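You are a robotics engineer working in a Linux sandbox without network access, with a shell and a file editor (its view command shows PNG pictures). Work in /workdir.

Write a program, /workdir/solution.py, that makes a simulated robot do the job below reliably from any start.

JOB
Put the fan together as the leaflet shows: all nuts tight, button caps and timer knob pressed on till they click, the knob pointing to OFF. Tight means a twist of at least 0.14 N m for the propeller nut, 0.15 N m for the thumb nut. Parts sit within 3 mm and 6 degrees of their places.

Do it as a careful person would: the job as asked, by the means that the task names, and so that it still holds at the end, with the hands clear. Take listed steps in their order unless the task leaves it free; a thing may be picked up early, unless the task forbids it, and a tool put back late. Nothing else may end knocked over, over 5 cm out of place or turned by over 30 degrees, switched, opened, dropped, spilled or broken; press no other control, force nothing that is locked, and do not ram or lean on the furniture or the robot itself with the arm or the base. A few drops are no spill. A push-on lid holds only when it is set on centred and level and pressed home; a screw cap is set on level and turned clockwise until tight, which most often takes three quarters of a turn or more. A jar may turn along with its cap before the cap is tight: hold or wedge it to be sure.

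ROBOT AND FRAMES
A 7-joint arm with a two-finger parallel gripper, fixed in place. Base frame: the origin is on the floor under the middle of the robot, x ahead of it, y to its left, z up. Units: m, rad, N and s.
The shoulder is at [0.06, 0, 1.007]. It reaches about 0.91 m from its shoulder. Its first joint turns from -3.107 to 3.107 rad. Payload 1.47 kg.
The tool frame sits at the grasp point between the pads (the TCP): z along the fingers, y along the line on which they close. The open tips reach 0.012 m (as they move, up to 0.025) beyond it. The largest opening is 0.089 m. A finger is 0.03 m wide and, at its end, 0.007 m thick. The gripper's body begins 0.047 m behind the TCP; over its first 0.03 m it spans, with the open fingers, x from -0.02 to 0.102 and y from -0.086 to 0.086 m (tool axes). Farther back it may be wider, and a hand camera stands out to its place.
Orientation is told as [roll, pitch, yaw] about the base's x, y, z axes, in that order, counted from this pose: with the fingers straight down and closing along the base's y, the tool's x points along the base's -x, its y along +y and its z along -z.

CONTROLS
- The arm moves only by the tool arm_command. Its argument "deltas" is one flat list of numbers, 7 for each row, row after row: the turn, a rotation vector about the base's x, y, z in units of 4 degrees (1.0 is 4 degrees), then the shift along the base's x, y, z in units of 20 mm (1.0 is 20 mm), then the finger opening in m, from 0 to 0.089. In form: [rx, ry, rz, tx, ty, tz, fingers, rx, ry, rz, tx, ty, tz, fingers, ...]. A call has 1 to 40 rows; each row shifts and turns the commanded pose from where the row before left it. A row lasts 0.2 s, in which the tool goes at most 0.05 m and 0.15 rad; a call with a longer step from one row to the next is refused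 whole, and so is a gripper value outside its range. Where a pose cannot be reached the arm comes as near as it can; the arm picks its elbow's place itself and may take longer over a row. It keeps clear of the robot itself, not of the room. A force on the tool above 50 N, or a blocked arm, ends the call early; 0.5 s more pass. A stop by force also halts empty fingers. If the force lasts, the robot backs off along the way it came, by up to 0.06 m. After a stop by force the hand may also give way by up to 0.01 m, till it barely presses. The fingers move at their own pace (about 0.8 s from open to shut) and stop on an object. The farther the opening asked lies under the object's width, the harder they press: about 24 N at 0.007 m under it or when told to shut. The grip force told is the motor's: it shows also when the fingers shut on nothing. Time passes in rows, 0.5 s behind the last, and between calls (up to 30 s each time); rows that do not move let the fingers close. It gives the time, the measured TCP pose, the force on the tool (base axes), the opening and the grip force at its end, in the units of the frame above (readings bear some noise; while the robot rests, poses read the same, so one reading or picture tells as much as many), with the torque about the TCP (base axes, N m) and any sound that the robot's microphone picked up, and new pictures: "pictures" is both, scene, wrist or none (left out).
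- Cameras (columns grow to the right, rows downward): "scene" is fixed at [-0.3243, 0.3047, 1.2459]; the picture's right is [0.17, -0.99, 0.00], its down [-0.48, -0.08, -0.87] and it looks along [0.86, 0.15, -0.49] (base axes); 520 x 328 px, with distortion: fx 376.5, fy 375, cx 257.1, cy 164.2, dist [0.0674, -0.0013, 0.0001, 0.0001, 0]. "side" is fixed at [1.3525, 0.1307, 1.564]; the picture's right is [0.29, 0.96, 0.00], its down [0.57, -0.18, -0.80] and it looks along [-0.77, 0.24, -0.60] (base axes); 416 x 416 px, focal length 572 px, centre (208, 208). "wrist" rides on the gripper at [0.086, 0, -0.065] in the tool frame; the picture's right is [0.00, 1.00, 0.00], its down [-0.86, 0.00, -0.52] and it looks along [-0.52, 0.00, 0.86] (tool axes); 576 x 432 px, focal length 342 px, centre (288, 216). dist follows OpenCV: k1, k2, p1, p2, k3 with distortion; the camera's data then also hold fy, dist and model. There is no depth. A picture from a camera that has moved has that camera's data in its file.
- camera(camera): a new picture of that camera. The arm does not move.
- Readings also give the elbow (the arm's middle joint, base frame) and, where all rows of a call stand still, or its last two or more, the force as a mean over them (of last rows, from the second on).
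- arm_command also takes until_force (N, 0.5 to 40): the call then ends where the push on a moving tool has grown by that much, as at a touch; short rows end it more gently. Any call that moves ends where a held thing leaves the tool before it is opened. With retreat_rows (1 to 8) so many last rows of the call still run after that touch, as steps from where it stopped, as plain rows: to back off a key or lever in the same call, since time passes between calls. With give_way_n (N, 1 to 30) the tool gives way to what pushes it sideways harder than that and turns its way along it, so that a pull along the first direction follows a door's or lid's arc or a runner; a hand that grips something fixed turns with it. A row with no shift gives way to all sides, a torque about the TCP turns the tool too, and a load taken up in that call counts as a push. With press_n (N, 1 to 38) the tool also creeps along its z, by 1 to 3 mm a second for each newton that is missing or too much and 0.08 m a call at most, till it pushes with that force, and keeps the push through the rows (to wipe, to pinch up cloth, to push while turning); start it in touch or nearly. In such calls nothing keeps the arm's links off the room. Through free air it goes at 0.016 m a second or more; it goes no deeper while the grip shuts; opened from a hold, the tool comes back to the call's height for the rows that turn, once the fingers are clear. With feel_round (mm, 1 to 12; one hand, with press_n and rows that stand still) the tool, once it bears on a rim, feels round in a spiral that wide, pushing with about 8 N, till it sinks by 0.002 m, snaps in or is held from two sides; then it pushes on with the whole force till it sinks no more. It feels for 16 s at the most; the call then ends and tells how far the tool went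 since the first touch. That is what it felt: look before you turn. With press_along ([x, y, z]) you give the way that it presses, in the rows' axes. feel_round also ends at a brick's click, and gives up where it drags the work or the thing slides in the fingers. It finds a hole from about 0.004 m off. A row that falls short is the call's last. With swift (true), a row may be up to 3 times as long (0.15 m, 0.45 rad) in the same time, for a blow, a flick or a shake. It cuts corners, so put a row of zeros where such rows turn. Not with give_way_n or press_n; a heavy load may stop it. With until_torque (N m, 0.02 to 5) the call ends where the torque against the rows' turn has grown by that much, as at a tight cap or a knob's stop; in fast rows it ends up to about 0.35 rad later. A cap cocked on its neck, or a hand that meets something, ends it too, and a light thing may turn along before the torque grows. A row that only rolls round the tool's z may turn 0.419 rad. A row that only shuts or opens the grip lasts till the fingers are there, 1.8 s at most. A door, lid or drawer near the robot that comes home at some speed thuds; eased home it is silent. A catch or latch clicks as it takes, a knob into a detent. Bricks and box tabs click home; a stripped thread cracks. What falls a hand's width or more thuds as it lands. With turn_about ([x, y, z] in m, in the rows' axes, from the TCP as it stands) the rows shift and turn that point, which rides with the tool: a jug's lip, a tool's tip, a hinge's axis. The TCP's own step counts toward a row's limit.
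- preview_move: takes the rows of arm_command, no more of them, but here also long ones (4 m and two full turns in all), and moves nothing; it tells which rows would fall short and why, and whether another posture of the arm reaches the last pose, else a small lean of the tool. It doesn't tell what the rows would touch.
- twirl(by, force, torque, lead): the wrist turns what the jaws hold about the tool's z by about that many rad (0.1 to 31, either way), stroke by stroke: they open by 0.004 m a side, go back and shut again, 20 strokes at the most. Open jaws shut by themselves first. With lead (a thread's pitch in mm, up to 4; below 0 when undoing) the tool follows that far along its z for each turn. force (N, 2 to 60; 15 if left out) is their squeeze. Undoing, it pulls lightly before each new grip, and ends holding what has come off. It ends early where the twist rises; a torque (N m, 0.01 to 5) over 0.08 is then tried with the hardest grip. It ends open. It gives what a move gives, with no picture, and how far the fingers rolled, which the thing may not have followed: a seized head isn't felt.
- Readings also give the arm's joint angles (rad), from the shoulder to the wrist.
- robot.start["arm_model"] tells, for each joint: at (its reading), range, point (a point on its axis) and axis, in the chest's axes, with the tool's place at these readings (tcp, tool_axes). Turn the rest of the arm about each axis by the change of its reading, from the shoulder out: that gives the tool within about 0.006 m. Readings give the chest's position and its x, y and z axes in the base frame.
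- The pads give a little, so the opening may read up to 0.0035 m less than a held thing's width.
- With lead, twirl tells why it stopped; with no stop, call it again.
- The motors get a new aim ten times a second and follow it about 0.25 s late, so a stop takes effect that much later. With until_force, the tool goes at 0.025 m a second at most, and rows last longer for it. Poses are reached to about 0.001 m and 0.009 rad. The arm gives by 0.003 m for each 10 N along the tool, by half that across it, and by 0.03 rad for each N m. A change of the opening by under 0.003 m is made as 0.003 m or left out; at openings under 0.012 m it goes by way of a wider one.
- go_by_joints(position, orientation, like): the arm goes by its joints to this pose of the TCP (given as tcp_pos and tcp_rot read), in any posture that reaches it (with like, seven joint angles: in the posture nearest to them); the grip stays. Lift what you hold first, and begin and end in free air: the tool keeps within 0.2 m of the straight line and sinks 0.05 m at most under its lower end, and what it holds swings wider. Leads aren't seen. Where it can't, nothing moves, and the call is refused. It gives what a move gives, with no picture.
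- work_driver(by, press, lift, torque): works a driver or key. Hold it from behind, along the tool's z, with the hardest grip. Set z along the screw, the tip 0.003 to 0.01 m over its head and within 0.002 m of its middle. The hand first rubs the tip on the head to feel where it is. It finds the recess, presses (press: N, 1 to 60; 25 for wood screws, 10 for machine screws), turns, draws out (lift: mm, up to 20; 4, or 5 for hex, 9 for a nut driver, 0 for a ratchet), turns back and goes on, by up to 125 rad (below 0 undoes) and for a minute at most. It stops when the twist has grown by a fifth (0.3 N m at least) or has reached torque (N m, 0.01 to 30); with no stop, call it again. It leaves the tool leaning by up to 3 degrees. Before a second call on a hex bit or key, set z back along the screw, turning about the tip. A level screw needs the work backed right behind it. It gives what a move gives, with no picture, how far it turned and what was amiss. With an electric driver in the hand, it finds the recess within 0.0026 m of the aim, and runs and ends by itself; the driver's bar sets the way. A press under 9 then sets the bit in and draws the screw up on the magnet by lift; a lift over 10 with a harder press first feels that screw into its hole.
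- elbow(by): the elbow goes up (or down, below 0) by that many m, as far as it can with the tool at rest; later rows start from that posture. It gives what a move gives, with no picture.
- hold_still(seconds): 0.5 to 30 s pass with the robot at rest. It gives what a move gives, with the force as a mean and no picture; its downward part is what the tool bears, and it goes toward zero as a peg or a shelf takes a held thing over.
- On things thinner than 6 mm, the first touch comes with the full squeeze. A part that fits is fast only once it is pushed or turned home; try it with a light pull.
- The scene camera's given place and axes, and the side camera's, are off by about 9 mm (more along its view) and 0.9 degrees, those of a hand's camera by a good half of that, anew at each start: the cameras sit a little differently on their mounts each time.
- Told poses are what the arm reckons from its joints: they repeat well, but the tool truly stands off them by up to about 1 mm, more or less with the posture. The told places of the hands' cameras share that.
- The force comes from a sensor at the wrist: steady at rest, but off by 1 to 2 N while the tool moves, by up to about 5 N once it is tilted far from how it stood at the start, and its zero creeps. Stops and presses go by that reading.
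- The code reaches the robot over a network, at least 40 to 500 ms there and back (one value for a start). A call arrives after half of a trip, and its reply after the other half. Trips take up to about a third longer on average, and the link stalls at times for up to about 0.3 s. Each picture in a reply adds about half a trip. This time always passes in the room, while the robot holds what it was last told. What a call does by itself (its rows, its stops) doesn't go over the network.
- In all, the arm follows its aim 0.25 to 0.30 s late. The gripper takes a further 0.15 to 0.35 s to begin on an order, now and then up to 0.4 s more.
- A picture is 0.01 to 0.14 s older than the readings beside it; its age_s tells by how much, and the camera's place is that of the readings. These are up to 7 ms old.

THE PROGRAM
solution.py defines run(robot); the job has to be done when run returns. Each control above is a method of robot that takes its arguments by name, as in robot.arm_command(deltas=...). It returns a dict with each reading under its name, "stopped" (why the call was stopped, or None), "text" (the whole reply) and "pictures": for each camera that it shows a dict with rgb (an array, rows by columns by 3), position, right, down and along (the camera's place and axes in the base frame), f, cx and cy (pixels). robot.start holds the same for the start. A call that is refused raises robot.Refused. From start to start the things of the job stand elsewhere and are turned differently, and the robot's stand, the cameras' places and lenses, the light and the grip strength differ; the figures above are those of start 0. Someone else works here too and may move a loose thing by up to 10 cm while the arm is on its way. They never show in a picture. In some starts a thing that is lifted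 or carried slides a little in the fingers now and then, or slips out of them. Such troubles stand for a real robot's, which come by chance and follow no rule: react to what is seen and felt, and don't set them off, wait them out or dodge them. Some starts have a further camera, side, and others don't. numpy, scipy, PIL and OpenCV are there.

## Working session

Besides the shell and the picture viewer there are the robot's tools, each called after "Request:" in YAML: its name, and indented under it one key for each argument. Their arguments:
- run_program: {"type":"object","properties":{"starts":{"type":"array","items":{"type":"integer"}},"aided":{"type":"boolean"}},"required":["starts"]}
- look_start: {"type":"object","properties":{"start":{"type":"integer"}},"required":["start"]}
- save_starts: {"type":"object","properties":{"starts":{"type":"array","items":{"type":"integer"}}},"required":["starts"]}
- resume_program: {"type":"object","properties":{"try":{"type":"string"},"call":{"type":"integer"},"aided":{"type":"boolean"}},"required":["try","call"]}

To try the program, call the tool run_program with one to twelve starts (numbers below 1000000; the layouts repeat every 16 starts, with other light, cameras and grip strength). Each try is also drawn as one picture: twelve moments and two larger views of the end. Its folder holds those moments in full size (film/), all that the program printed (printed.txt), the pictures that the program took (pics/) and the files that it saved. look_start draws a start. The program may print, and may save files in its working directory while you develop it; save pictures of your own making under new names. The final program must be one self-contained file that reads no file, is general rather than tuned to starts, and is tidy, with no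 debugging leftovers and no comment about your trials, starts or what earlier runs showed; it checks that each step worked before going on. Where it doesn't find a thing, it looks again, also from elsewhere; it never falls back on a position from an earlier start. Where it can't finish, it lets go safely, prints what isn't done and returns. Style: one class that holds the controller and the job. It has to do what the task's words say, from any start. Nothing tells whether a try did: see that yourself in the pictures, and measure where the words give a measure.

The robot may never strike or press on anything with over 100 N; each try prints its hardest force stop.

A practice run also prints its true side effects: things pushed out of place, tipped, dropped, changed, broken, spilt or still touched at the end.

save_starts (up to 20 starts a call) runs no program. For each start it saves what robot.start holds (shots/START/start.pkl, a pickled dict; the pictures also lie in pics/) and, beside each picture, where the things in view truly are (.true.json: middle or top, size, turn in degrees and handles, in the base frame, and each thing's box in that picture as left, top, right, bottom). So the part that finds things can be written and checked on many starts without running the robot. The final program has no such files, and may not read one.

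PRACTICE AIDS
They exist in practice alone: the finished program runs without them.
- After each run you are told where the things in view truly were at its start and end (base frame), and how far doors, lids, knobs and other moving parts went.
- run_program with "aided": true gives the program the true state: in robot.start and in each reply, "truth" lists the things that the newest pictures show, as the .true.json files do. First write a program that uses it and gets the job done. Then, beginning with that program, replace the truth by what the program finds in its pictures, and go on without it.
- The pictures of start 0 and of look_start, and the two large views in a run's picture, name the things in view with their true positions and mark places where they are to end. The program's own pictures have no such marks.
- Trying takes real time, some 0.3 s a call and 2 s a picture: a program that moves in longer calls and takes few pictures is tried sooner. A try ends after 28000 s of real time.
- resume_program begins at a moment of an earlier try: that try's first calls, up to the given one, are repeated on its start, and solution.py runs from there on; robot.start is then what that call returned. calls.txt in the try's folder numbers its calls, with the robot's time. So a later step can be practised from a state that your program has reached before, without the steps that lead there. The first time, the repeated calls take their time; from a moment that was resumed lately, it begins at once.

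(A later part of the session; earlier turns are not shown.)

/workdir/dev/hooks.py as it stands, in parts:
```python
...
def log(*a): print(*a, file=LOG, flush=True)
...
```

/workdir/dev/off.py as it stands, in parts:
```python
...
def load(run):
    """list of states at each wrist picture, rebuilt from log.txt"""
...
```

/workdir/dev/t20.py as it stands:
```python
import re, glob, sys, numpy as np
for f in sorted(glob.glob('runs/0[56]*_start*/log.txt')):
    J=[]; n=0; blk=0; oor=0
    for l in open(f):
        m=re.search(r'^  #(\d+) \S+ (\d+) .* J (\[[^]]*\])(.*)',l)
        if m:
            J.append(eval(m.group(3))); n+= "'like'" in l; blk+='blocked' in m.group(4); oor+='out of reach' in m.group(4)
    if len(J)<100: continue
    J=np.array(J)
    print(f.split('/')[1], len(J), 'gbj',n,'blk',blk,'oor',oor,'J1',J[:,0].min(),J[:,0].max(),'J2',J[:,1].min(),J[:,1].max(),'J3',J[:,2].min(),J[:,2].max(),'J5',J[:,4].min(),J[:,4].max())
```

Request:
run_program:
  starts: [243,357,201,206,210,322]

```text
start 243: the program ran to its end; ended at 1012 s after 400 calls; force stops 0; side effects: none; picture: runs/067_start243/film.png
truly, at the start (base frame, m): shaft spacer middle [0.355, 0.431, 0.745], turned -101.0 degrees; orange propeller middle [0.633, 0.423, 0.75], turned -28.0 degrees; front grille middle [0.55, 0.613, 0.757], turned 0.0 degrees; propeller nut middle [0.247, 0.431, 0.748], turned 151.0 degrees; thumb nut middle [0.405, 0.388, 0.751], turned 177.0 degrees; thumb nut middle [0.308, 0.436, 0.751], turned 79.0 degrees; thumb nut middle [0.177, 0.411, 0.751], turned -118.0 degrees; thumb nut middle [0.11, 0.428, 0.751], turned -155.0 degrees; red button cap middle [0.292, 0.378, 0.747], turned 9.0 degrees; white button cap middle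 [0.465, 0.345, 0.747], turned 119.0 degrees; blue button cap middle [0.252, 0.382, 0.747], turned 78.0 degrees; timer knob middle [0.496, 0.415, 0.749], turned 18.0 degrees; fan housing middle [0.313, 0.565, 0.781], turned 0.0 degrees
truly, at the end (base frame, m): shaft spacer middle [0.285, 0.562, 0.773], turned -112.0 degrees; orange propeller middle [0.285, 0.565, 0.788], turned 1.0 degrees; front grille middle [0.285, 0.563, 0.823], turned 0.0 degrees; propeller nut middle [0.284, 0.562, 0.806], turned -47.0 degrees; thumb nut middle [0.213, 0.633, 0.821], turned -50.0 degrees; thumb nut middle [0.355, 0.492, 0.821], turned 164.0 degrees; thumb nut middle [0.213, 0.491, 0.821], turned -26.0 degrees; thumb nut middle [0.355, 0.634, 0.821], turned -84.0 degrees; red button cap middle [0.4, 0.565, 0.816], turned 16.0 degrees; white button cap middle [0.4, 0.53, 0.816], turned 152.0 degrees; blue button cap middle [0.4, 0.495, 0.816], turned 142.0 degrees; timer knob middle [0.4, 0.615, 0.818], turned -1.0 degrees; fan housing middle [0.312, 0.563, 0.781], turned 0.0 degrees; leaflet middle [0.383, 0.795, 0.873], turned 0.0 degrees; glass chimney middle [0.095, 0.63, 0.802], turned 0.0 degrees; smoke cap middle [0.09, 0.49, 0.754], turned 0.0 degrees
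done 12 sim 1011.3 real 1244

start 357: the program ran to its end; ended at 1114 s after 409 calls; force stops 0; side effects: none; picture: runs/067_start357/film.png
truly, at the start (base frame, m): shaft spacer middle [0.456, 0.408, 0.745], turned -2.0 degrees; orange propeller middle [0.66, 0.403, 0.75], turned -80.0 degrees; front grille middle [0.615, 0.591, 0.757], turned 3.0 degrees; propeller nut middle [0.259, 0.371, 0.748], turned 14.0 degrees; thumb nut middle [0.151, 0.436, 0.751], turned 107.0 degrees; thumb nut middle [0.32, 0.36, 0.751], turned -86.0 degrees; thumb nut middle [0.52, 0.367, 0.751], turned -50.0 degrees; thumb nut middle [0.213, 0.372, 0.751], turned 172.0 degrees; red button cap middle [0.537, 0.423, 0.747], turned 114.0 degrees; white button cap middle [0.207, 0.51, 0.747], turned 84.0 degrees; blue button cap middle [0.279, 0.422, 0.747], turned 118.0 degrees; timer knob middle [0.363, 0.426, 0.749], turned 52.0 degrees; burner collar middle [-0.065, 0.41, 0.753], turned 0.0 degrees; cork seal middle [0.025, 0.41, 0.744], turned 0.0 degrees; lamp tank middle [-0.006, 0.56, 0.773], turned 0.0 degrees; filler cap middle [0.095, 0.41, 0.748], turned 0.0 degrees
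truly, at the end (base frame, m): shaft spacer middle [0.335, 0.566, 0.773], turned 17.0 degrees; orange propeller middle [0.337, 0.567, 0.788], turned -48.0 degrees; front grille middle [0.335, 0.567, 0.823], turned 0.0 degrees; propeller nut middle [0.335, 0.566, 0.806], turned -145.0 degrees; thumb nut middle [0.405, 0.495, 0.821], turned 175.0 degrees; thumb nut middle [0.406, 0.637, 0.821], turned -61.0 degrees; thumb nut middle [0.263, 0.496, 0.821], turned 84.0 degrees; thumb nut middle [0.264, 0.638, 0.821], turned -71.0 degrees; red button cap middle [0.451, 0.568, 0.816], turned 145.0 degrees; white button cap middle [0.451, 0.533, 0.816], turned -3.0 degrees; blue button cap middle [0.45, 0.498, 0.816], turned 70.0 degrees; timer knob middle [0.451, 0.618, 0.818], turned 1.0 degrees; fan housing middle [0.362, 0.566, 0.781], turned 0.0 degrees; leaflet middle [0.435, 0.794, 0.873], turned 0.0 degrees; glass chimney middle [0.145, 0.63, 0.802], turned 0.0 degrees; smoke cap middle [0.14, 0.49, 0.754], turned 0.0 degrees
done 12 sim 1113.5 real 1399

start 201: the program ran to its end; ended at 960 s after 381 calls; force stops 0; side effects: none; picture: runs/067_start201/film.png
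truly, at the start (base frame, m): shaft spacer middle [0.218, 0.362, 0.745], turned -21.0 degrees; orange propeller middle [0.501, 0.382, 0.75], turned 0.0 degrees; front grille middle [0.523, 0.557, 0.757], turned 3.0 degrees; propeller nut middle [0.357, 0.316, 0.748], turned -84.0 degrees; thumb nut middle [0.032, 0.494, 0.751], turned -72.0 degrees; thumb nut middle [0.255, 0.317, 0.751], turned -15.0 degrees; thumb nut middle [0.098, 0.391, 0.751], turned -65.0 degrees; thumb nut middle [0.316, 0.363, 0.751], turned 173.0 degrees; red button cap middle [0.063, 0.324, 0.747], turned 130.0 degrees; white button cap middle [0.613, 0.421, 0.747], turned 59.0 degrees; blue button cap middle [0.403, 0.373, 0.747], turned 70.0 degrees; timer knob middle [0.123, 0.303, 0.749], turned -69.0 degrees; glass chimney middle [0.045, 0.58, 0.802], turned 0.0 degrees; smoke cap middle [0.04, 0.44, 0.754], turned 0.0 degrees; lamp tank middle [-0.106, 0.51, 0.773], turned 0.0 degrees; filler cap middle [-0.005, 0.36, 0.748], turned 0.0 degrees
truly, at the end (base frame, m): shaft spacer middle [0.237, 0.515, 0.773], turned -16.0 degrees; orange propeller middle [0.236, 0.516, 0.788], turned 30.0 degrees; front grille middle [0.237, 0.515, 0.823], turned 0.0 degrees; propeller nut middle [0.237, 0.514, 0.806], turned 118.0 degrees; thumb nut middle [0.166, 0.585, 0.821], turned -16.0 degrees; thumb nut middle [0.308, 0.585, 0.821], turned 98.0 degrees; thumb nut middle [0.166, 0.443, 0.821], turned 33.0 degrees; thumb nut middle [0.308, 0.443, 0.821], turned -78.0 degrees; red button cap middle [0.353, 0.516, 0.816], turned 119.0 degrees; white button cap middle [0.353, 0.481, 0.816], turned 94.0 degrees; blue button cap middle [0.353, 0.446, 0.816], turned 21.0 degrees; timer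 knob middle [0.353, 0.566, 0.818], turned 0.0 degrees; fan housing middle [0.264, 0.514, 0.781], turned 0.0 degrees; leaflet middle [0.335, 0.744, 0.873], turned 0.0 degrees; glass chimney middle [0.045, 0.58, 0.802], turned 0.0 degrees; smoke cap middle [0.04, 0.44, 0.754], turned 0.0 degrees
done 12 sim 959.7 real 1104

start 206: the program ran to its end; ended at 988 s after 387 calls; force stops 0; side effects: none; picture: runs/067_start206/film.png
truly, at the start (base frame, m): shaft spacer middle [0.037, 0.296, 0.745], turned 15.0 degrees; orange propeller middle [0.653, 0.356, 0.75], turned 158.0 degrees; front grille middle [0.55, 0.563, 0.757], turned 0.0 degrees; propeller nut middle [0.11, 0.341, 0.748], turned -32.0 degrees; thumb nut middle [0.226, 0.382, 0.751], turned 115.0 degrees; thumb nut middle [0.133, 0.518, 0.751], turned 135.0 degrees; thumb nut middle [0.444, 0.328, 0.751], turned 53.0 degrees; thumb nut middle [0.499, 0.336, 0.751], turned -72.0 degrees; red button cap middle [0.15, 0.471, 0.747], turned 62.0 degrees; white button cap middle [0.355, 0.303, 0.747], turned 111.0 degrees; blue button cap middle [0.446, 0.394, 0.747], turned 69.0 degrees; timer knob middle [0.374, 0.371, 0.749], turned 151.0 degrees; glass chimney middle [0.095, 0.58, 0.802], turned 0.0 degrees; smoke cap middle [0.09, 0.44, 0.754], turned 0.0 degrees; filler cap middle [0.045, 0.36, 0.748], turned 0.0 degrees; cork seal middle [-0.025, 0.36, 0.744], turned 0.0 degrees
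truly, at the end (base frame, m): shaft spacer middle [0.285, 0.513, 0.773], turned -13.0 degrees; orange propeller middle [0.284, 0.512, 0.788], turned -168.0 degrees; front grille middle [0.284, 0.515, 0.823], turned 0.0 degrees; propeller nut middle [0.284, 0.514, 0.806], turned 120.0 degrees; thumb nut middle [0.213, 0.585, 0.821], turned -126.0 degrees; thumb nut middle [0.213, 0.443, 0.821], turned -124.0 degrees; thumb nut middle [0.355, 0.585, 0.821], turned -176.0 degrees; thumb nut middle [0.355, 0.443, 0.821], turned 42.0 degrees; red button cap middle [0.4, 0.516, 0.816], turned 119.0 degrees; white button cap middle [0.4, 0.481, 0.816], turned 144.0 degrees; blue button cap middle [0.4, 0.446, 0.816], turned 22.0 degrees; timer knob middle [0.4, 0.566, 0.818], turned -2.0 degrees; fan housing middle [0.312, 0.514, 0.781], turned 0.0 degrees; leaflet middle [0.385, 0.744, 0.873], turned 0.0 degrees; glass chimney middle [0.095, 0.58, 0.802], turned 0.0 degrees; smoke cap middle [0.09, 0.44, 0.754], turned 0.0 degrees
done 12 sim 987.5 real 1253

start 210: the program ran to its end; ended at 960 s after 386 calls; force stops 0; side effects: none; picture: runs/067_start210/film.png
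truly, at the start (base frame, m): shaft spacer middle [0.06, 0.371, 0.745], turned 87.0 degrees; orange propeller middle [0.542, 0.419, 0.75], turned 80.0 degrees; front grille middle [0.5, 0.613, 0.757], turned 0.0 degrees; propeller nut middle [0.054, 0.422, 0.748], turned 26.0 degrees; thumb nut middle [0.152, 0.342, 0.751], turned -89.0 degrees; thumb nut middle [0.107, 0.505, 0.751], turned 101.0 degrees; thumb nut middle [0.126, 0.424, 0.751], turned 158.0 degrees; thumb nut middle [0.228, 0.364, 0.751], turned -6.0 degrees; red button cap middle [0.418, 0.424, 0.747], turned 156.0 degrees; white button cap middle [0.433, 0.49, 0.747], turned 14.0 degrees; blue button cap middle [0.259, 0.425, 0.747], turned 22.0 degrees; timer knob middle [0.398, 0.374, 0.749], turned 71.0 degrees; fan housing middle [0.263, 0.565, 0.781], turned 0.0 degrees
truly, at the end (base frame, m): shaft spacer middle [0.235, 0.566, 0.773], turned 51.0 degrees; orange propeller middle [0.232, 0.566, 0.788], turned 110.0 degrees; front grille middle [0.234, 0.567, 0.823], turned 0.0 degrees; propeller nut middle [0.235, 0.566, 0.806], turned 176.0 degrees; thumb nut middle [0.305, 0.494, 0.821], turned 9.0 degrees; thumb nut middle [0.306, 0.636, 0.821], turned 105.0 degrees; thumb nut middle [0.163, 0.495, 0.821], turned -99.0 degrees; thumb nut middle [0.164, 0.637, 0.821], turned 116.0 degrees; red button cap middle [0.351, 0.567, 0.816], turned -179.0 degrees; white button cap middle [0.35, 0.532, 0.816], turned 52.0 degrees; blue button cap middle [0.35, 0.497, 0.816], turned -24.0 degrees; timer knob middle [0.351, 0.617, 0.818], turned 0.0 degrees; fan housing middle [0.262, 0.566, 0.781], turned 0.0 degrees; leaflet middle [0.335, 0.794, 0.873], turned 0.0 degrees; glass chimney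 middle [0.045, 0.63, 0.802], turned 0.0 degrees; smoke cap middle [0.04, 0.49, 0.754], turned 0.0 degrees
done 12 sim 959.7 real 1141

start 322: the program ran to its end; ended at 943 s after 387 calls; force stops 0; side effects: none; picture: runs/067_start322/film.png
truly, at the start (base frame, m): shaft spacer middle [0.06, 0.371, 0.745], turned 87.0 degrees; orange propeller middle [0.542, 0.419, 0.75], turned 80.0 degrees; front grille middle [0.5, 0.613, 0.757], turned 0.0 degrees; propeller nut middle [0.054, 0.422, 0.748], turned 26.0 degrees; thumb nut middle [0.152, 0.342, 0.751], turned -89.0 degrees; thumb nut middle [0.107, 0.505, 0.751], turned 101.0 degrees; thumb nut middle [0.126, 0.424, 0.751], turned 158.0 degrees; thumb nut middle [0.228, 0.364, 0.751], turned -6.0 degrees; red button cap middle [0.418, 0.424, 0.747], turned 156.0 degrees; white button cap middle [0.433, 0.49, 0.747], turned 14.0 degrees; blue button cap middle [0.259, 0.425, 0.747], turned 22.0 degrees; timer knob middle [0.398, 0.374, 0.749], turned 71.0 degrees; fan housing middle [0.263, 0.565, 0.781], turned 0.0 degrees
truly, at the end (base frame, m): shaft spacer middle [0.237, 0.563, 0.773], turned 39.0 degrees; orange propeller middle [0.234, 0.563, 0.788], turned 109.0 degrees; front grille middle [0.237, 0.564, 0.823], turned 0.0 degrees; propeller nut middle [0.237, 0.563, 0.806], turned 179.0 degrees; thumb nut middle [0.308, 0.492, 0.821], turned 11.0 degrees; thumb nut middle [0.308, 0.634, 0.821], turned 100.0 degrees; thumb nut middle [0.166, 0.492, 0.821], turned -104.0 degrees; thumb nut middle [0.166, 0.634, 0.821], turned 112.0 degrees; red button cap middle [0.353, 0.565, 0.816], turned -180.0 degrees; white button cap middle [0.353, 0.53, 0.816],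 turned 63.0 degrees; blue button cap middle [0.353, 0.495, 0.816], turned -16.0 degrees; timer knob middle [0.353, 0.615, 0.818], turned 0.0 degrees; fan housing middle [0.264, 0.563, 0.781], turned 0.0 degrees; leaflet middle [0.335, 0.794, 0.873], turned 0.0 degrees; glass chimney middle [0.045, 0.63, 0.802], turned 0.0 degrees; smoke cap middle [0.04, 0.49, 0.754], turned 0.0 degrees
done 12 sim 942.9 real 1151
```

```bash
cd /workdir; python dev/t20.py | grep 067; python dev/stat.py 067 | cut -c1-250; grep -c "search_fan" runs/067*/log.txt; grep -h "held thing\|^!!" runs/067*/log.txt | cut -c1-200
```

```text
067_start201 311 gbj 1 blk 0 oor 0 J1 0.51 3.04 J2 -0.94 1.09 J3 -1.47 0.65 J5 -0.78 0.96
067_start206 315 gbj 0 blk 0 oor 1 J1 0.71 2.35 J2 -0.93 1.12 J3 -1.24 0.34 J5 -0.54 0.84
067_start210 317 gbj 1 blk 1 oor 0 J1 0.74 2.53 J2 -0.68 1.14 J3 -1.27 0.46 J5 -0.74 0.72
067_start243 328 gbj 0 blk 0 oor 2 J1 0.86 2.29 J2 -0.65 1.2 J3 -1.31 0.2 J5 -0.78 0.91
067_start322 319 gbj 1 blk 1 oor 0 J1 0.69 2.63 J2 -0.68 1.04 J3 -1.38 0.59 J5 -0.79 0.74
067_start357 337 gbj 0 blk 0 oor 0 J1 0.78 2.06 J2 -0.63 1.26 J3 -1.03 0.14 J5 -0.47 0.77
067_start201 unseen 0 feel  | 
067_start206 unseen 0 feel thumb n:4 | 
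067_start210 unseen 0 feel  | 
067_start243 unseen 0 feel spacer:10 grille:5 | 
067_start322 unseen 0 feel  | 
067_start357 unseen 1 feel thumb n:6 knob:4 | 
runs/067_start201/log.txt:0
runs/067_start206/log.txt:0
runs/067_start210/log.txt:0
runs/067_start243/log.txt:0
runs/067_start322/log.txt:0
runs/067_start357/log.txt:0
```

View /workdir/runs/067_start357/film.png

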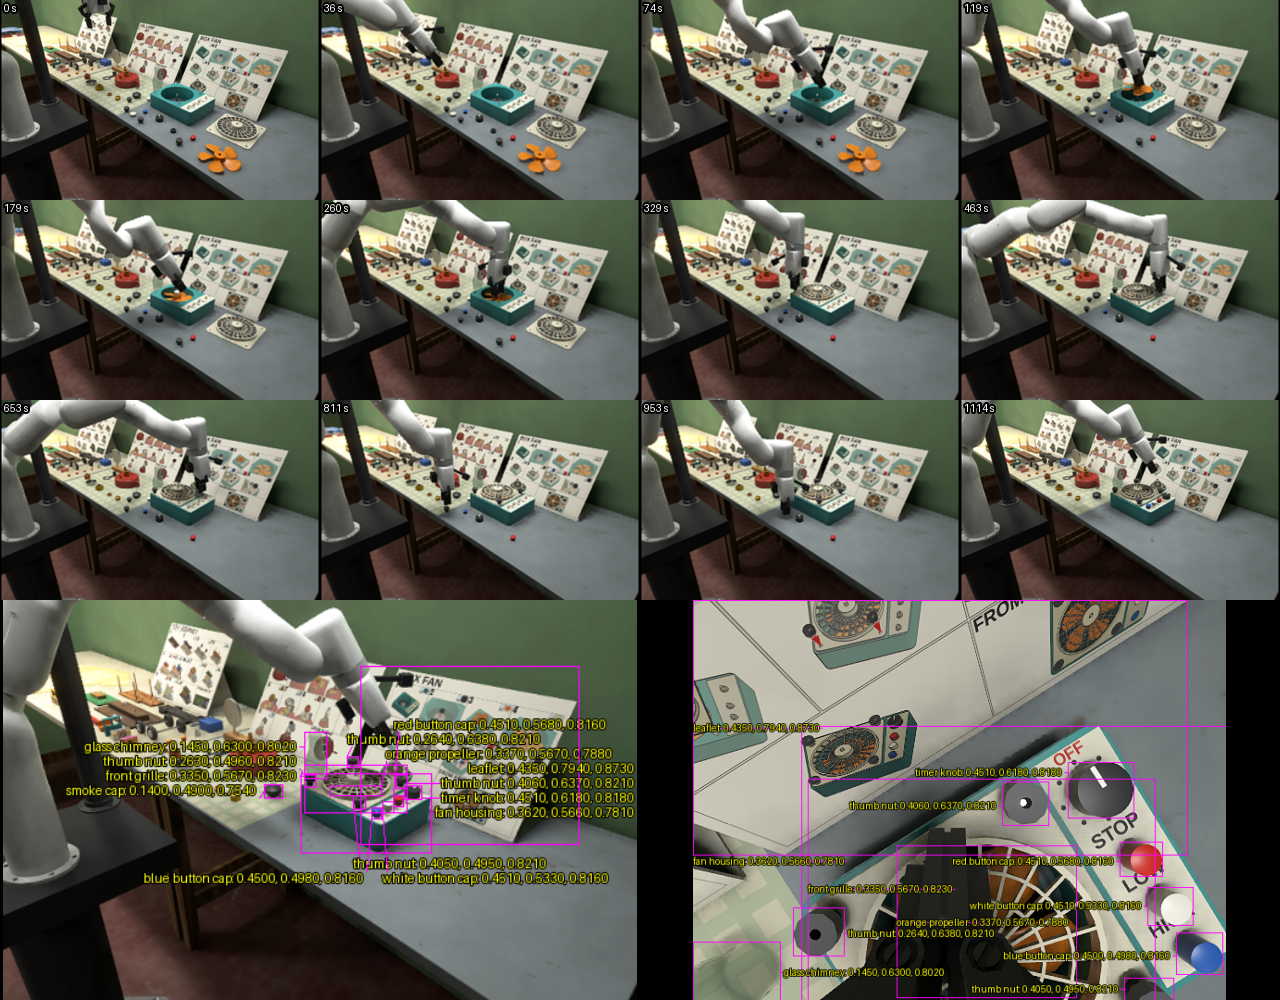

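```bash
cd /workdir; cp dev/sol.py solution.py; python -m pyflakes solution.py 2>/dev/null; grep -n "open(\|truth\|start [0-9]" solution.py; wc -l solution.py
```

```text
788:        self.hover_open(kind, foot, heading, lean)
911:    def hover_open(self, kind, foot, heading, lean):
975:            self.hover_open(kind, thing["pose"], heading, lean)
1167:        offset = self.hover_open(step.kind, foot, heading, lean)
1302 solution.py
```

Request:
run_program:
  starts: [246,247,248,249,250,251,252,253,254,255,256,257]

```text
start 246: the program ran to its end; ended at 925 s after 390 calls; force stops 0; side effects: none; picture: runs/068_start246/film.png
truly, at the start (base frame, m): shaft spacer middle [0.137, 0.401, 0.745], turned 101.0 degrees; orange propeller middle [0.572, 0.403, 0.75], turned 165.0 degrees; front grille middle [0.5, 0.613, 0.757], turned 0.0 degrees; propeller nut middle [0.274, 0.368, 0.748], turned 6.0 degrees; thumb nut middle [0.298, 0.424, 0.751], turned 11.0 degrees; thumb nut middle [0.172, 0.444, 0.751], turned -7.0 degrees; thumb nut middle [0.448, 0.492, 0.751], turned -12.0 degrees; thumb nut middle [0.242, 0.416, 0.751], turned 114.0 degrees; red button cap middle [0.321, 0.349, 0.747], turned 169.0 degrees; white button cap middle [0.11, 0.545, 0.747], turned 156.0 degrees; blue button cap middle [0.086, 0.49, 0.747], turned -91.0 degrees; timer knob middle [0.383, 0.346, 0.749], turned 111.0 degrees; fan housing middle [0.263, 0.565, 0.781], turned 0.0 degrees
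truly, at the end (base frame, m): shaft spacer middle [0.235, 0.564, 0.773], turned 95.0 degrees; orange propeller middle [0.235, 0.561, 0.788], turned -160.0 degrees; front grille middle [0.236, 0.563, 0.823], turned 0.0 degrees; propeller nut middle [0.236, 0.563, 0.806], turned -175.0 degrees; thumb nut middle [0.165, 0.492, 0.821], turned 132.0 degrees; thumb nut middle [0.306, 0.634, 0.821], turned 78.0 degrees; thumb nut middle [0.164, 0.634, 0.821], turned 112.0 degrees; thumb nut middle [0.307, 0.493, 0.821], turned -135.0 degrees; red button cap middle [0.352, 0.566, 0.816], turned -168.0 degrees; white button cap middle [0.352, 0.531, 0.816], turned 64.0 degrees; blue button cap middle [0.352, 0.496, 0.816], turned 138.0 degrees; timer knob middle [0.351, 0.616, 0.818], turned 1.0 degrees; fan housing middle [0.263, 0.563, 0.781], turned 0.0 degrees; leaflet middle [0.335, 0.794, 0.873], turned 0.0 degrees; glass chimney middle [0.045, 0.63, 0.802], turned 0.0 degrees; smoke cap middle [0.04, 0.49, 0.754], turned 0.0 degrees

start 247: the program ran to its end; ended at 1097 s after 429 calls; force stops 0; side effects: none; picture: runs/068_start247/film.png
truly, at the start (base frame, m): shaft spacer middle [0.192, 0.488, 0.745], turned 169.0 degrees; orange propeller middle [0.63, 0.429, 0.75], turned 1.0 degrees; front grille middle [0.595, 0.606, 0.757], turned -3.0 degrees; propeller nut middle [0.474, 0.362, 0.748], turned 142.0 degrees; thumb nut middle [0.227, 0.353, 0.751], turned 170.0 degrees; thumb nut middle [0.267, 0.415, 0.751], turned 71.0 degrees; thumb nut middle [0.378, 0.375, 0.751], turned 13.0 degrees; thumb nut middle [0.327, 0.344, 0.751], turned -41.0 degrees; red button cap middle [0.394, 0.425, 0.747], turned 150.0 degrees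; white button cap middle [0.624, 0.335, 0.747], turned 107.0 degrees; blue button cap middle [0.182, 0.388, 0.747], turned -56.0 degrees; timer knob middle [0.513, 0.431, 0.749], turned 115.0 degrees
truly, at the end (base frame, m): shaft spacer middle [0.336, 0.569, 0.773], turned -156.0 degrees; orange propeller middle [0.336, 0.571, 0.788], turned 29.0 degrees; front grille middle [0.337, 0.569, 0.823], turned 0.0 degrees; propeller nut middle [0.336, 0.569, 0.806], turned -29.0 degrees; thumb nut middle [0.266, 0.64, 0.821], turned -78.0 degrees; thumb nut middle [0.406, 0.497, 0.821], turned 164.0 degrees; thumb nut middle [0.265, 0.498, 0.821], turned 138.0 degrees; thumb nut middle [0.408, 0.639, 0.821], turned -12.0 degrees; red button cap middle [0.452, 0.57, 0.816], turned 113.0 degrees; white button cap middle [0.452, 0.535, 0.816], turned 153.0 degrees; blue button cap middle [0.452, 0.5, 0.816], turned -116.0 degrees; timer knob middle [0.452, 0.62, 0.818], turned -1.0 degrees; fan housing middle [0.364, 0.568, 0.781], turned 0.0 degrees; leaflet middle [0.435, 0.794, 0.873], turned 0.0 degrees; glass chimney middle [0.145, 0.63, 0.802], turned 0.0 degrees; smoke cap middle [0.14, 0.49, 0.754], turned 0.0 degrees

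start 248: the program ran to its end; ended at 1246 s after 432 calls; force stops 0; side effects: none; picture: runs/068_start248/film.png
truly, at the start (base frame, m): shaft spacer middle [0.429, 0.429, 0.745], turned -5.0 degrees; orange propeller middle [0.65, 0.478, 0.75], turned -74.0 degrees; front grille middle [0.6, 0.663, 0.757], turned 0.0 degrees; propeller nut middle [0.525, 0.457, 0.748], turned -4.0 degrees; thumb nut middle [0.314, 0.409, 0.751], turned -10.0 degrees; thumb nut middle [0.198, 0.561, 0.751], turned 35.0 degrees; thumb nut middle [0.357, 0.436, 0.751], turned 178.0 degrees; thumb nut middle [0.286, 0.458, 0.751], turned -85.0 degrees; red button cap middle [0.235, 0.453, 0.747], turned 84.0 degrees; white button cap middle [0.48, 0.468, 0.747], turned -71.0 degrees; blue button cap middle [0.354, 0.486, 0.747], turned 35.0 degrees; timer knob middle [0.408, 0.485, 0.749], turned 84.0 degrees
truly, at the end (base frame, m): shaft spacer middle [0.337, 0.615, 0.773], turned 11.0 degrees; orange propeller middle [0.338, 0.615, 0.788], turned -48.0 degrees; front grille middle [0.337, 0.616, 0.823], turned -1.0 degrees; propeller nut middle [0.336, 0.615, 0.806], turned -159.0 degrees; thumb nut middle [0.407, 0.543, 0.821], turned 88.0 degrees; thumb nut middle [0.265, 0.545, 0.821], turned -179.0 degrees; thumb nut middle [0.408, 0.685, 0.821], turned -161.0 degrees; thumb nut middle [0.266, 0.687, 0.821], turned -60.0 degrees; red button cap middle [0.452, 0.615, 0.816], turned 78.0 degrees; white button cap middle [0.452, 0.58, 0.816], turned -50.0 degrees; blue button cap middle [0.452, 0.545, 0.816], turned 42.0 degrees; timer knob middle [0.453, 0.665, 0.818], turned -1.0 degrees; fan housing middle [0.364, 0.614, 0.781], turned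 -1.0 degrees; leaflet middle [0.435, 0.844, 0.873], turned 0.0 degrees; glass chimney middle [0.145, 0.68, 0.802], turned 0.0 degrees; smoke cap middle [0.14, 0.54, 0.754], turned 0.0 degrees

start 249: the program ran to its end; ended at 1078 s after 396 calls; force stops 0; side effects: none; picture: runs/068_start249/film.png
truly, at the start (base frame, m): shaft spacer middle [0.218, 0.362, 0.745], turned -21.0 degrees; orange propeller middle [0.501, 0.382, 0.75], turned 0.0 degrees; front grille middle [0.523, 0.557, 0.757], turned 3.0 degrees; propeller nut middle [0.357, 0.316, 0.748], turned -84.0 degrees; thumb nut middle [0.032, 0.494, 0.751], turned -72.0 degrees; thumb nut middle [0.255, 0.317, 0.751], turned -15.0 degrees; thumb nut middle [0.098, 0.391, 0.751], turned -65.0 degrees; thumb nut middle [0.316, 0.363, 0.751], turned 173.0 degrees; red button cap middle [0.063, 0.324, 0.747], turned 130.0 degrees; white button cap middle [0.613, 0.421, 0.747], turned 59.0 degrees; blue button cap middle [0.403, 0.373, 0.747], turned 70.0 degrees; timer knob middle [0.123, 0.303, 0.749], turned -69.0 degrees; glass chimney middle [0.045, 0.58, 0.802], turned 0.0 degrees; lamp tank middle [-0.106, 0.51, 0.773], turned 0.0 degrees; leaflet middle [-0.125, 0.744, 0.873], turned 0.0 degrees; smoke cap middle [0.04, 0.44, 0.754], turned 0.0 degrees
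truly, at the end (base frame, m): shaft spacer middle [0.237, 0.518, 0.773], turned -16.0 degrees; orange propeller middle [0.236, 0.52, 0.788], turned 31.0 degrees; front grille middle [0.237, 0.518, 0.823], turned 0.0 degrees; propeller nut middle [0.236, 0.517, 0.806], turned 109.0 degrees; thumb nut middle [0.166, 0.589, 0.821], turned -19.0 degrees; thumb nut middle [0.165, 0.447, 0.821], turned 113.0 degrees; thumb nut middle [0.307, 0.446, 0.821], turned 7.0 degrees; thumb nut middle [0.308, 0.588, 0.821], turned -71.0 degrees; red button cap middle [0.352, 0.519, 0.816], turned 118.0 degrees; white button cap middle [0.352, 0.484, 0.816], turned 98.0 degrees; blue button cap middle [0.352, 0.449, 0.816], turned 28.0 degrees; timer knob middle [0.353, 0.569, 0.818], turned 1.0 degrees; fan housing middle [0.264, 0.517, 0.781], turned 0.0 degrees; leaflet middle [0.335, 0.744, 0.873], turned 0.0 degrees; glass chimney middle [0.045, 0.58, 0.802], turned 0.0 degrees; smoke cap middle [0.04, 0.44, 0.754], turned 0.0 degrees

start 250: the program ran to its end; ended at 1027 s after 398 calls; force stops 0; side effects: none; picture: runs/068_start250/film.png
truly, at the start (base frame, m): shaft spacer middle [0.161, 0.452, 0.745], turned 89.0 degrees; orange propeller middle [0.637, 0.418, 0.75], turned 80.0 degrees; front grille middle [0.559, 0.605, 0.757], turned -1.0 degrees; propeller nut middle [0.427, 0.39, 0.748], turned -7.0 degrees; thumb nut middle [0.228, 0.421, 0.751], turned -170.0 degrees; thumb nut middle [0.207, 0.37, 0.751], turned 73.0 degrees; thumb nut middle [0.108, 0.551, 0.751], turned -146.0 degrees; thumb nut middle [0.091, 0.419, 0.751], turned -54.0 degrees; red button cap middle [0.275, 0.439, 0.747], turned -145.0 degrees;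 white button cap middle [0.358, 0.431, 0.747], turned -77.0 degrees; blue button cap middle [0.303, 0.335, 0.747], turned -99.0 degrees; timer knob middle [0.504, 0.475, 0.749], turned -70.0 degrees; filler cap middle [0.045, 0.41, 0.748], turned 0.0 degrees; smoke cap middle [0.09, 0.49, 0.754], turned 0.0 degrees; cork seal middle [-0.025, 0.41, 0.744], turned 0.0 degrees; burner collar middle [-0.115, 0.41, 0.753], turned 0.0 degrees
truly, at the end (base frame, m): shaft spacer middle [0.285, 0.563, 0.773], turned 79.0 degrees; orange propeller middle [0.282, 0.563, 0.788], turned 111.0 degrees; front grille middle [0.284, 0.563, 0.823], turned 0.0 degrees; propeller nut middle [0.285, 0.563, 0.806], turned 167.0 degrees; thumb nut middle [0.356, 0.491, 0.821], turned -83.0 degrees; thumb nut middle [0.214, 0.634, 0.821], turned -177.0 degrees; thumb nut middle [0.356, 0.633, 0.821], turned -174.0 degrees; thumb nut middle [0.214, 0.492, 0.821], turned 64.0 degrees; red button cap middle [0.401, 0.564, 0.816], turned -179.0 degrees; white button cap middle [0.401, 0.529, 0.816], turned 66.0 degrees; blue button cap middle [0.401, 0.494, 0.816], turned -71.0 degrees; timer knob middle [0.401, 0.614, 0.818], turned -1.0 degrees; fan housing middle [0.312, 0.563, 0.781], turned 0.0 degrees; leaflet middle [0.366, 0.795, 0.873], turned 0.0 degrees; glass chimney middle [0.095, 0.63, 0.802], turned 0.0 degrees; smoke cap middle [0.09, 0.49, 0.754], turned 0.0 degrees

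start 251: the program ran to its end; ended at 1070 s after 407 calls; force stops 0; side effects: none; picture: runs/068_start251/film.png
truly, at the start (base frame, m): shaft spacer middle [0.193, 0.37, 0.745], turned -50.0 degrees; orange propeller middle [0.672, 0.401, 0.75], turned -86.0 degrees; front grille middle [0.63, 0.611, 0.757], turned 0.0 degrees; propeller nut middle [0.491, 0.386, 0.748], turned 84.0 degrees; thumb nut middle [0.428, 0.423, 0.751], turned 105.0 degrees; thumb nut middle [0.369, 0.401, 0.751], turned -115.0 degrees; thumb nut middle [0.139, 0.332, 0.751], turned 176.0 degrees; thumb nut middle [0.137, 0.558, 0.751], turned 63.0 degrees; red button cap middle [0.531, 0.491, 0.747], turned 150.0 degrees; white button cap middle [0.496, 0.446, 0.747], turned -107.0 degrees; blue button cap middle [0.207, 0.433, 0.747], turned -43.0 degrees; timer knob middle [0.273, 0.438, 0.749], turned -95.0 degrees; glass chimney middle [0.145, 0.63, 0.802], turned 0.0 degrees; lamp tank middle [-0.006, 0.56, 0.773], turned 0.0 degrees; smoke cap middle [0.14, 0.49, 0.754], turned 0.0 degrees; filler cap middle [0.095, 0.41, 0.748], turned 0.0 degrees
truly, at the end (base frame, m): shaft spacer middle [0.335, 0.566, 0.773], turned -55.0 degrees; orange propeller middle [0.338, 0.566, 0.788], turned -55.0 degrees; front grille middle [0.336, 0.566, 0.823], turned 0.0 degrees; propeller nut middle [0.336, 0.565, 0.806], turned -88.0 degrees; thumb nut middle [0.265, 0.494, 0.821], turned -147.0 degrees; thumb nut middle [0.407, 0.494, 0.821], turned -12.0 degrees; thumb nut middle [0.265, 0.636, 0.821], turned -89.0 degrees; thumb nut middle [0.407, 0.636, 0.821], turned 153.0 degrees; red button cap middle [0.452, 0.567, 0.816], turned -161.0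 degrees; white button cap middle [0.452, 0.532, 0.816], turned -118.0 degrees; blue button cap middle [0.452, 0.497, 0.816], turned -108.0 degrees; timer knob middle [0.452, 0.617, 0.818], turned -1.0 degrees; fan housing middle [0.363, 0.565, 0.781], turned 0.0 degrees; leaflet middle [0.435, 0.794, 0.873], turned 0.0 degrees; glass chimney middle [0.145, 0.63, 0.802], turned 0.0 degrees; smoke cap middle [0.14, 0.49, 0.754], turned 0.0 degrees

start 252: the program ran to its end; ended at 1162 s after 429 calls; force stops 0; side effects: none; picture: runs/068_start252/film.png
truly, at the start (base frame, m): shaft spacer middle [0.106, 0.475, 0.745], turned 165.0 degrees; orange propeller middle [0.57, 0.441, 0.75], turned -88.0 degrees; front grille middle [0.57, 0.619, 0.757], turned -1.0 degrees; propeller nut middle [0.415, 0.47, 0.748], turned -157.0 degrees; thumb nut middle [0.275, 0.427, 0.751], turned 163.0 degrees; thumb nut middle [0.179, 0.469, 0.751], turned 22.0 degrees; thumb nut middle [0.158, 0.39, 0.751], turned -96.0 degrees; thumb nut middle [0.232, 0.477, 0.751], turned 121.0 degrees; red button cap middle [0.292, 0.488, 0.747], turned -107.0 degrees; white button cap middle [0.2, 0.427, 0.747], turned 179.0 degrees; blue button cap middle [0.082, 0.591, 0.747], turned -59.0 degrees; timer knob middle [0.384, 0.418, 0.749], turned 95.0 degrees
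truly, at the end (base frame, m): shaft spacer middle [0.283, 0.612, 0.773], turned 150.0 degrees; orange propeller middle [0.286, 0.611, 0.788], turned -59.0 degrees; front grille middle [0.284, 0.611, 0.823], turned 0.0 degrees; propeller nut middle [0.284, 0.611, 0.806], turned 23.0 degrees; thumb nut middle [0.213, 0.682, 0.821], turned -73.0 degrees; thumb nut middle [0.213, 0.54, 0.821], turned 116.0 degrees; thumb nut middle [0.355, 0.682, 0.821], turned -83.0 degrees; thumb nut middle [0.355, 0.54, 0.821], turned -144.0 degrees; red button cap middle [0.4, 0.613, 0.816], turned -111.0 degrees; white button cap middle [0.4, 0.578, 0.816], turned -164.0 degrees; blue button cap middle [0.4, 0.543, 0.816], turned -170.0 degrees; timer knob middle [0.4, 0.663, 0.818], turned 0.0 degrees; fan housing middle [0.311, 0.611, 0.781], turned 0.0 degrees; leaflet middle [0.385, 0.844, 0.873], turned 0.0 degrees; glass chimney middle [0.095, 0.68, 0.802], turned 0.0 degrees; smoke cap middle [0.09, 0.54, 0.754], turned 0.0 degrees

start 253: the program ran to its end; ended at 1144 s after 410 calls; force stops 0; side effects: none; picture: runs/068_start253/film.png
truly, at the start (base frame, m): shaft spacer middle [0.299, 0.493, 0.745], turned -118.0 degrees; orange propeller middle [0.535, 0.48, 0.75], turned -91.0 degrees; front grille middle [0.45, 0.663, 0.757], turned 0.0 degrees; propeller nut middle [0.04, 0.603, 0.748], turned 158.0 degrees; thumb nut middle [0.334, 0.443, 0.751], turned -177.0 degrees; thumb nut middle [0.224, 0.444, 0.751], turned 145.0 degrees; thumb nut middle [0.005, 0.433, 0.751], turned -38.0 degrees; thumb nut middle [0.153, 0.423, 0.751], turned -88.0 degrees; red button cap middle [0.075, 0.452, 0.747], turned -99.0 degrees;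 white button cap middle [0.067, 0.405, 0.747], turned -73.0 degrees; blue button cap middle [0.173, 0.482, 0.747], turned 81.0 degrees; timer knob middle [0.37, 0.392, 0.749], turned 89.0 degrees; filler cap middle [-0.055, 0.46, 0.748], turned 0.0 degrees; smoke cap middle [-0.01, 0.54, 0.754], turned 0.0 degrees; cork seal middle [-0.125, 0.46, 0.744], turned 0.0 degrees; burner collar middle [-0.215, 0.46, 0.753], turned 0.0 degrees
truly, at the end (base frame, m): shaft spacer middle [0.185, 0.618, 0.773], turned -125.0 degrees; orange propeller middle [0.188, 0.617, 0.788], turned -60.0 degrees; front grille middle [0.184, 0.618, 0.823], turned 0.0 degrees; propeller nut middle [0.185, 0.617, 0.806], turned 53.0 degrees; thumb nut middle [0.114, 0.546, 0.821], turned -48.0 degrees; thumb nut middle [0.257, 0.688, 0.821], turned 167.0 degrees; thumb nut middle [0.256, 0.546, 0.821], turned 23.0 degrees; thumb nut middle [0.115, 0.688, 0.821], turned -154.0 degrees; red button cap middle [0.301, 0.618, 0.816], turned -117.0 degrees; white button cap middle [0.301, 0.583, 0.816], turned -86.0 degrees; blue button cap middle [0.301, 0.548, 0.816], turned 98.0 degrees; timer knob middle [0.301, 0.668, 0.818], turned -1.0 degrees; fan housing middle [0.213, 0.617, 0.781], turned 0.0 degrees; leaflet middle [0.285, 0.844, 0.873], turned 0.0 degrees; glass chimney middle [-0.005, 0.68, 0.802], turned 0.0 degrees; smoke cap middle [-0.01, 0.54, 0.754], turned 0.0 degrees

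start 254: the program ran to its end; ended at 1024 s after 389 calls; force stops 0; side effects: none; picture: runs/068_start254/film.png
truly, at the start (base frame, m): shaft spacer middle [0.037, 0.296, 0.745], turned 15.0 degrees; orange propeller middle [0.653, 0.356, 0.75], turned 158.0 degrees; front grille middle [0.55, 0.563, 0.757], turned 0.0 degrees; propeller nut middle [0.11, 0.341, 0.748], turned -32.0 degrees; thumb nut middle [0.226, 0.382, 0.751], turned 115.0 degrees; thumb nut middle [0.133, 0.518, 0.751], turned 135.0 degrees; thumb nut middle [0.444, 0.328, 0.751], turned 53.0 degrees; thumb nut middle [0.499, 0.336, 0.751], turned -72.0 degrees; red button cap middle [0.15, 0.471, 0.747], turned 62.0 degrees; white button cap middle [0.355, 0.303, 0.747], turned 111.0 degrees; blue button cap middle [0.446, 0.394, 0.747], turned 69.0 degrees; timer knob middle [0.374, 0.371, 0.749], turned 151.0 degrees
truly, at the end (base frame, m): shaft spacer middle [0.286, 0.512, 0.773], turned -10.0 degrees; orange propeller middle [0.286, 0.51, 0.788], turned -167.0 degrees; front grille middle [0.286, 0.511, 0.823], turned 0.0 degrees; propeller nut middle [0.286, 0.511, 0.806], turned 126.0 degrees; thumb nut middle [0.215, 0.582, 0.821], turned -123.0 degrees; thumb nut middle [0.215, 0.44, 0.821], turned -121.0 degrees; thumb nut middle [0.357, 0.583, 0.821], turned -158.0 degrees; thumb nut middle [0.357, 0.441, 0.821], turned 48.0 degrees; red button cap middle [0.402, 0.514, 0.816], turned 120.0 degrees; white button cap middle [0.402, 0.479, 0.816], turned 143.0 degrees; blue button cap middle [0.402, 0.444, 0.816], turned -10.0 degrees; timer knob middle [0.402, 0.564, 0.818], turned 1.0 degrees; fan housing middle [0.313, 0.511, 0.781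], turned 0.0 degrees; leaflet middle [0.385, 0.745, 0.873], turned 0.0 degrees; glass chimney middle [0.095, 0.58, 0.802], turned 0.0 degrees; smoke cap middle [0.09, 0.44, 0.754], turned 0.0 degrees

start 255: the program ran to its end; ended at 1193 s after 451 calls; force stops 0; side effects: none; picture: runs/068_start255/film.png
truly, at the start (base frame, m): shaft spacer middle [0.295, 0.426, 0.745], turned 27.0 degrees; orange propeller middle [0.628, 0.462, 0.75], turned -10.0 degrees; front grille middle [0.6, 0.663, 0.757], turned 0.0 degrees; propeller nut middle [0.345, 0.433, 0.748], turned 136.0 degrees; thumb nut middle [0.136, 0.41, 0.751], turned 161.0 degrees; thumb nut middle [0.439, 0.484, 0.751], turned 98.0 degrees; thumb nut middle [0.153, 0.462, 0.751], turned -155.0 degrees; thumb nut middle [0.291, 0.484, 0.751], turned 23.0 degrees; red button cap middle [0.207, 0.438, 0.747], turned 96.0 degrees; white button cap middle [0.246, 0.437, 0.747], turned -113.0 degrees; blue button cap middle [0.377, 0.483, 0.747], turned 97.0 degrees; timer knob middle [0.5, 0.431, 0.749], turned 32.0 degrees; burner collar middle [-0.065, 0.46, 0.753], turned 0.0 degrees; chimney holder middle [-0.155, 0.465, 0.747], turned 0.0 degrees; cork seal middle [0.025, 0.46, 0.744], turned 0.0 degrees; lamp tank middle [-0.006, 0.61, 0.773], turned 0.0 degrees
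truly, at the end (base frame, m): shaft spacer middle [0.334, 0.616, 0.773], turned 55.0 degrees; orange propeller middle [0.335, 0.618, 0.788], turned 17.0 degrees; front grille middle [0.334, 0.616, 0.823], turned 0.0 degrees; propeller nut middle [0.335, 0.616, 0.806], turned -52.0 degrees; thumb nut middle [0.405, 0.544, 0.821], turned -130.0 degrees; thumb nut middle [0.264, 0.687, 0.821], turned 115.0 degrees; thumb nut middle [0.406, 0.686, 0.821], turned -154.0 degrees; thumb nut middle [0.263, 0.545, 0.821], turned 131.0 degrees; red button cap middle [0.451, 0.617, 0.816], turned 93.0 degrees; white button cap middle [0.45, 0.582, 0.816], turned -68.0 degrees; blue button cap middle [0.45, 0.547, 0.816], turned -167.0 degrees; timer knob middle [0.451, 0.667, 0.818], turned 0.0 degrees; fan housing middle [0.362, 0.615, 0.781], turned 0.0 degrees; leaflet middle [0.449, 0.849, 0.873], turned 1.0 degrees; glass chimney middle [0.145, 0.68, 0.802], turned 0.0 degrees; smoke cap middle [0.14, 0.54, 0.754], turned 0.0 degrees
the grille does not lie straight in the fingers

start 256: the program ran to its end; ended at 972 s after 404 calls; force stops 0; side effects: none; picture: runs/068_start256/film.png
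truly, at the start (base frame, m): shaft spacer middle [0.297, 0.386, 0.745], turned 95.0 degrees; orange propeller middle [0.645, 0.419, 0.75], turned 39.0 degrees; front grille middle [0.55, 0.613, 0.757], turned 0.0 degrees; propeller nut middle [0.393, 0.44, 0.748], turned -11.0 degrees; thumb nut middle [0.141, 0.345, 0.751], turned -76.0 degrees; thumb nut middle [0.112, 0.423, 0.751], turned -170.0 degrees; thumb nut middle [0.336, 0.437, 0.751], turned 101.0 degrees; thumb nut middle [0.193, 0.384, 0.751], turned 174.0 degrees; red button cap middle [0.257, 0.37, 0.747], turned -173.0 degrees; white button cap middle [0.144, 0.483, 0.747], turned 65.0 degrees; blue button cap middle [0.469, 0.465, 0.747], turned 134.0 degrees; timer knob middle [0.438, 0.382, 0.749], turned 83.0 degrees; fan housing middle [0.313, 0.565, 0.781], turned 0.0 degrees; filler cap middle [0.045, 0.41, 0.748], turned 0.0 degrees; smoke cap middle [0.09, 0.49, 0.754], turned 0.0 degrees; cork seal middle [-0.025, 0.41, 0.744], turned 0.0 degrees
truly, at the end (base frame, m): shaft spacer middle [0.283, 0.562, 0.773], turned 104.0 degrees; orange propeller middle [0.281, 0.563, 0.788], turned 73.0 degrees; front grille middle [0.282, 0.563, 0.823], turned -1.0 degrees; propeller nut middle [0.283, 0.562, 0.806], turned 143.0 degrees; thumb nut middle [0.353, 0.49, 0.821], turned 1.0 degrees; thumb nut middle [0.354, 0.632, 0.821], turned -72.0 degrees; thumb nut middle [0.211, 0.492, 0.821], turned -166.0 degrees; thumb nut middle [0.212, 0.634, 0.821], turned -67.0 degrees; red button cap middle [0.399, 0.563, 0.816], turned -158.0 degrees; white button cap middle [0.398, 0.528, 0.816], turned -15.0 degrees; blue button cap middle [0.398, 0.493, 0.816], turned 158.0 degrees; timer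 knob middle [0.399, 0.613, 0.818], turned -1.0 degrees; fan housing middle [0.31, 0.562, 0.781], turned -1.0 degrees; leaflet middle [0.384, 0.795, 0.873], turned 0.0 degrees; glass chimney middle [0.095, 0.63, 0.802], turned 0.0 degrees; smoke cap middle [0.09, 0.49, 0.754], turned 0.0 degrees

start 257: the program ran to its end; ended at 1247 s after 461 calls; force stops 0; side effects: none; picture: runs/068_start257/film.png
truly, at the start (base frame, m): shaft spacer middle [0.262, 0.456, 0.745], turned -172.0 degrees; orange propeller middle [0.638, 0.484, 0.75], turned -105.0 degrees; front grille middle [0.554, 0.686, 0.757], turned 2.0 degrees; propeller nut middle [0.093, 0.481, 0.748], turned -150.0 degrees; thumb nut middle [0.509, 0.467, 0.751], turned -148.0 degrees; thumb nut middle [0.139, 0.65, 0.751], turned 141.0 degrees; thumb nut middle [0.355, 0.439, 0.751], turned 80.0 degrees; thumb nut middle [0.169, 0.508, 0.751], turned -109.0 degrees; red button cap middle [0.283, 0.537, 0.747], turned 9.0 degrees; white button cap middle [0.468, 0.556, 0.747], turned 17.0 degrees; blue button cap middle [0.15, 0.583, 0.747], turned 166.0 degrees; timer knob middle [0.397, 0.514, 0.749], turned -111.0 degrees; filler cap middle [0.045, 0.51, 0.748], turned 0.0 degrees; smoke cap middle [0.09, 0.59, 0.754], turned 0.0 degrees; cork seal middle [-0.025, 0.51, 0.744], turned 0.0 degrees; fan housing middle [0.313, 0.665, 0.781], turned 0.0 degrees
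truly, at the end (base frame, m): shaft spacer middle [0.287, 0.664, 0.773], turned -168.0 degrees; orange propeller middle [0.29, 0.664, 0.788], turned -74.0 degrees; front grille middle [0.287, 0.665, 0.823], turned 0.0 degrees; propeller nut middle [0.287, 0.664, 0.806], turned 15.0 degrees; thumb nut middle [0.216, 0.593, 0.821], turned -28.0 degrees; thumb nut middle [0.358, 0.735, 0.821], turned 164.0 degrees; thumb nut middle [0.216, 0.735, 0.821], turned 117.0 degrees; thumb nut middle [0.358, 0.593, 0.821], turned -35.0 degrees; red button cap middle [0.403, 0.666, 0.816], turned 5.0 degrees; white button cap middle [0.403, 0.631, 0.816], turned -3.0 degrees; blue button cap middle [0.403, 0.596, 0.816], turned 162.0 degrees; timer knob middle [0.403, 0.716, 0.818], turned -1.0 degrees; fan housing middle [0.314, 0.664, 0.781], turned 0.0 degrees; leaflet middle [0.385, 0.894, 0.873], turned 0.0 degrees; glass chimney middle [0.095, 0.73, 0.802], turned 0.0 degrees; smoke cap middle [0.09, 0.59, 0.754], turned 0.0 degrees
```

```bash
cd /workdir; python - <<'EOF'
import glob,re,json
for f in sorted(glob.glob('runs/067*/log.txt')):
    tw=[];cur=[]; snaps=0
    for l in open(f):
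        if l.startswith('<< twist'): cur.append(float(l.split()[2]))
        if l.startswith('<< tighten'):
            tw.append((round(max(cur),2),l.split()[2])); cur=[]
        snaps+= 'snap' in l
    print(f.split('/')[1],tw,'snaps',snaps)
for d in sorted(glob.glob('shots/*')):
    n=d.split('/')[1]
    if n.isdigit() and int(n)%16==15:
        for f in glob.glob(d+'/pics/*scene*.true.json'):
            T=json.load(open(f)); T=T if isinstance(T,list) else T.get('things',T)
            print(n,[(t['centre'],t['yaw']) for t in T if t['name']=='leaflet'])
EOF
for s in 246 247 248 249 250 251 252 253 254 255 256 257; do echo -n "$s:"; cat runs/068_start$s/printed.txt | tr '\n' '|'; grep -c go_by runs/068_start$s/calls.txt; done; sed -n 95,135p runs/068_start255/calls.txt | tr '\n' ';'
```

```text
067_start201 [(0.24, 'True'), (0.26, 'True'), (0.29, 'True'), (0.23, 'True'), (0.27, 'True')] snaps 4
067_start206 [(0.26, 'True'), (0.22, 'True'), (0.25, 'True'), (0.25, 'True'), (0.25, 'True')] snaps 4
067_start210 [(0.23, 'True'), (0.27, 'True'), (0.29, 'True'), (0.22, 'True'), (0.28, 'True')] snaps 4
067_start243 [(0.25, 'True'), (0.27, 'True'), (0.22, 'True'), (0.21, 'True'), (0.26, 'True')] snaps 4
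067_start322 [(0.23, 'True'), (0.25, 'True'), (0.29, 'True'), (0.27, 'True'), (0.3, 'True')] snaps 4
067_start357 [(0.26, 'True'), (0.24, 'True'), (0.23, 'True'), (0.22, 'True'), (0.23, 'True')] snaps 4
15 []
207 []
303 []
319 []
335 []
351 []
367 []
383 []
246:0
247:0
248:0
249:1
250:0
251:0
252:0
253:0
254:1
255:the grille does not lie straight in the fingers|0
256:1
257:0
95 202.4 s arm_command;96 205.6 s arm_command;97 211.1 s arm_command;98 213.9 s arm_command;99 218.8 s arm_command;100 219.6 s arm_command;101 220.4 s arm_command;102 221.9 s arm_command;103 222.9 s arm_command;104 227.3 s arm_command;105 227.4 s camera;106 228.6 s arm_command;107 230.6 s arm_command;108 230.7 s camera;109 236.5 s arm_command;110 236.6 s camera;111 238.9 s arm_command;112 240.5 s arm_command;113 242.1 s arm_command;114 244.3 s arm_command;115 244.4 s camera;116 246.7 s arm_command;117 253.4 s arm_command;118 255.5 s arm_command;119 256.8 s arm_command;120 258.9 s arm_command;121 258.9 s camera;122 261.1 s arm_command;123 261.2 s camera;124 264.4 s arm_command;125 264.4 s camera;126 267.1 s arm_command;127 267.2 s camera;128 273.0 s arm_command;129 273.1 s camera;130 275.4 s arm_command;131 277.1 s arm_command;132 278.7 s arm_command;133 281.5 s arm_command;134 281.6 s camera;135 285.6 s arm_command;
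```

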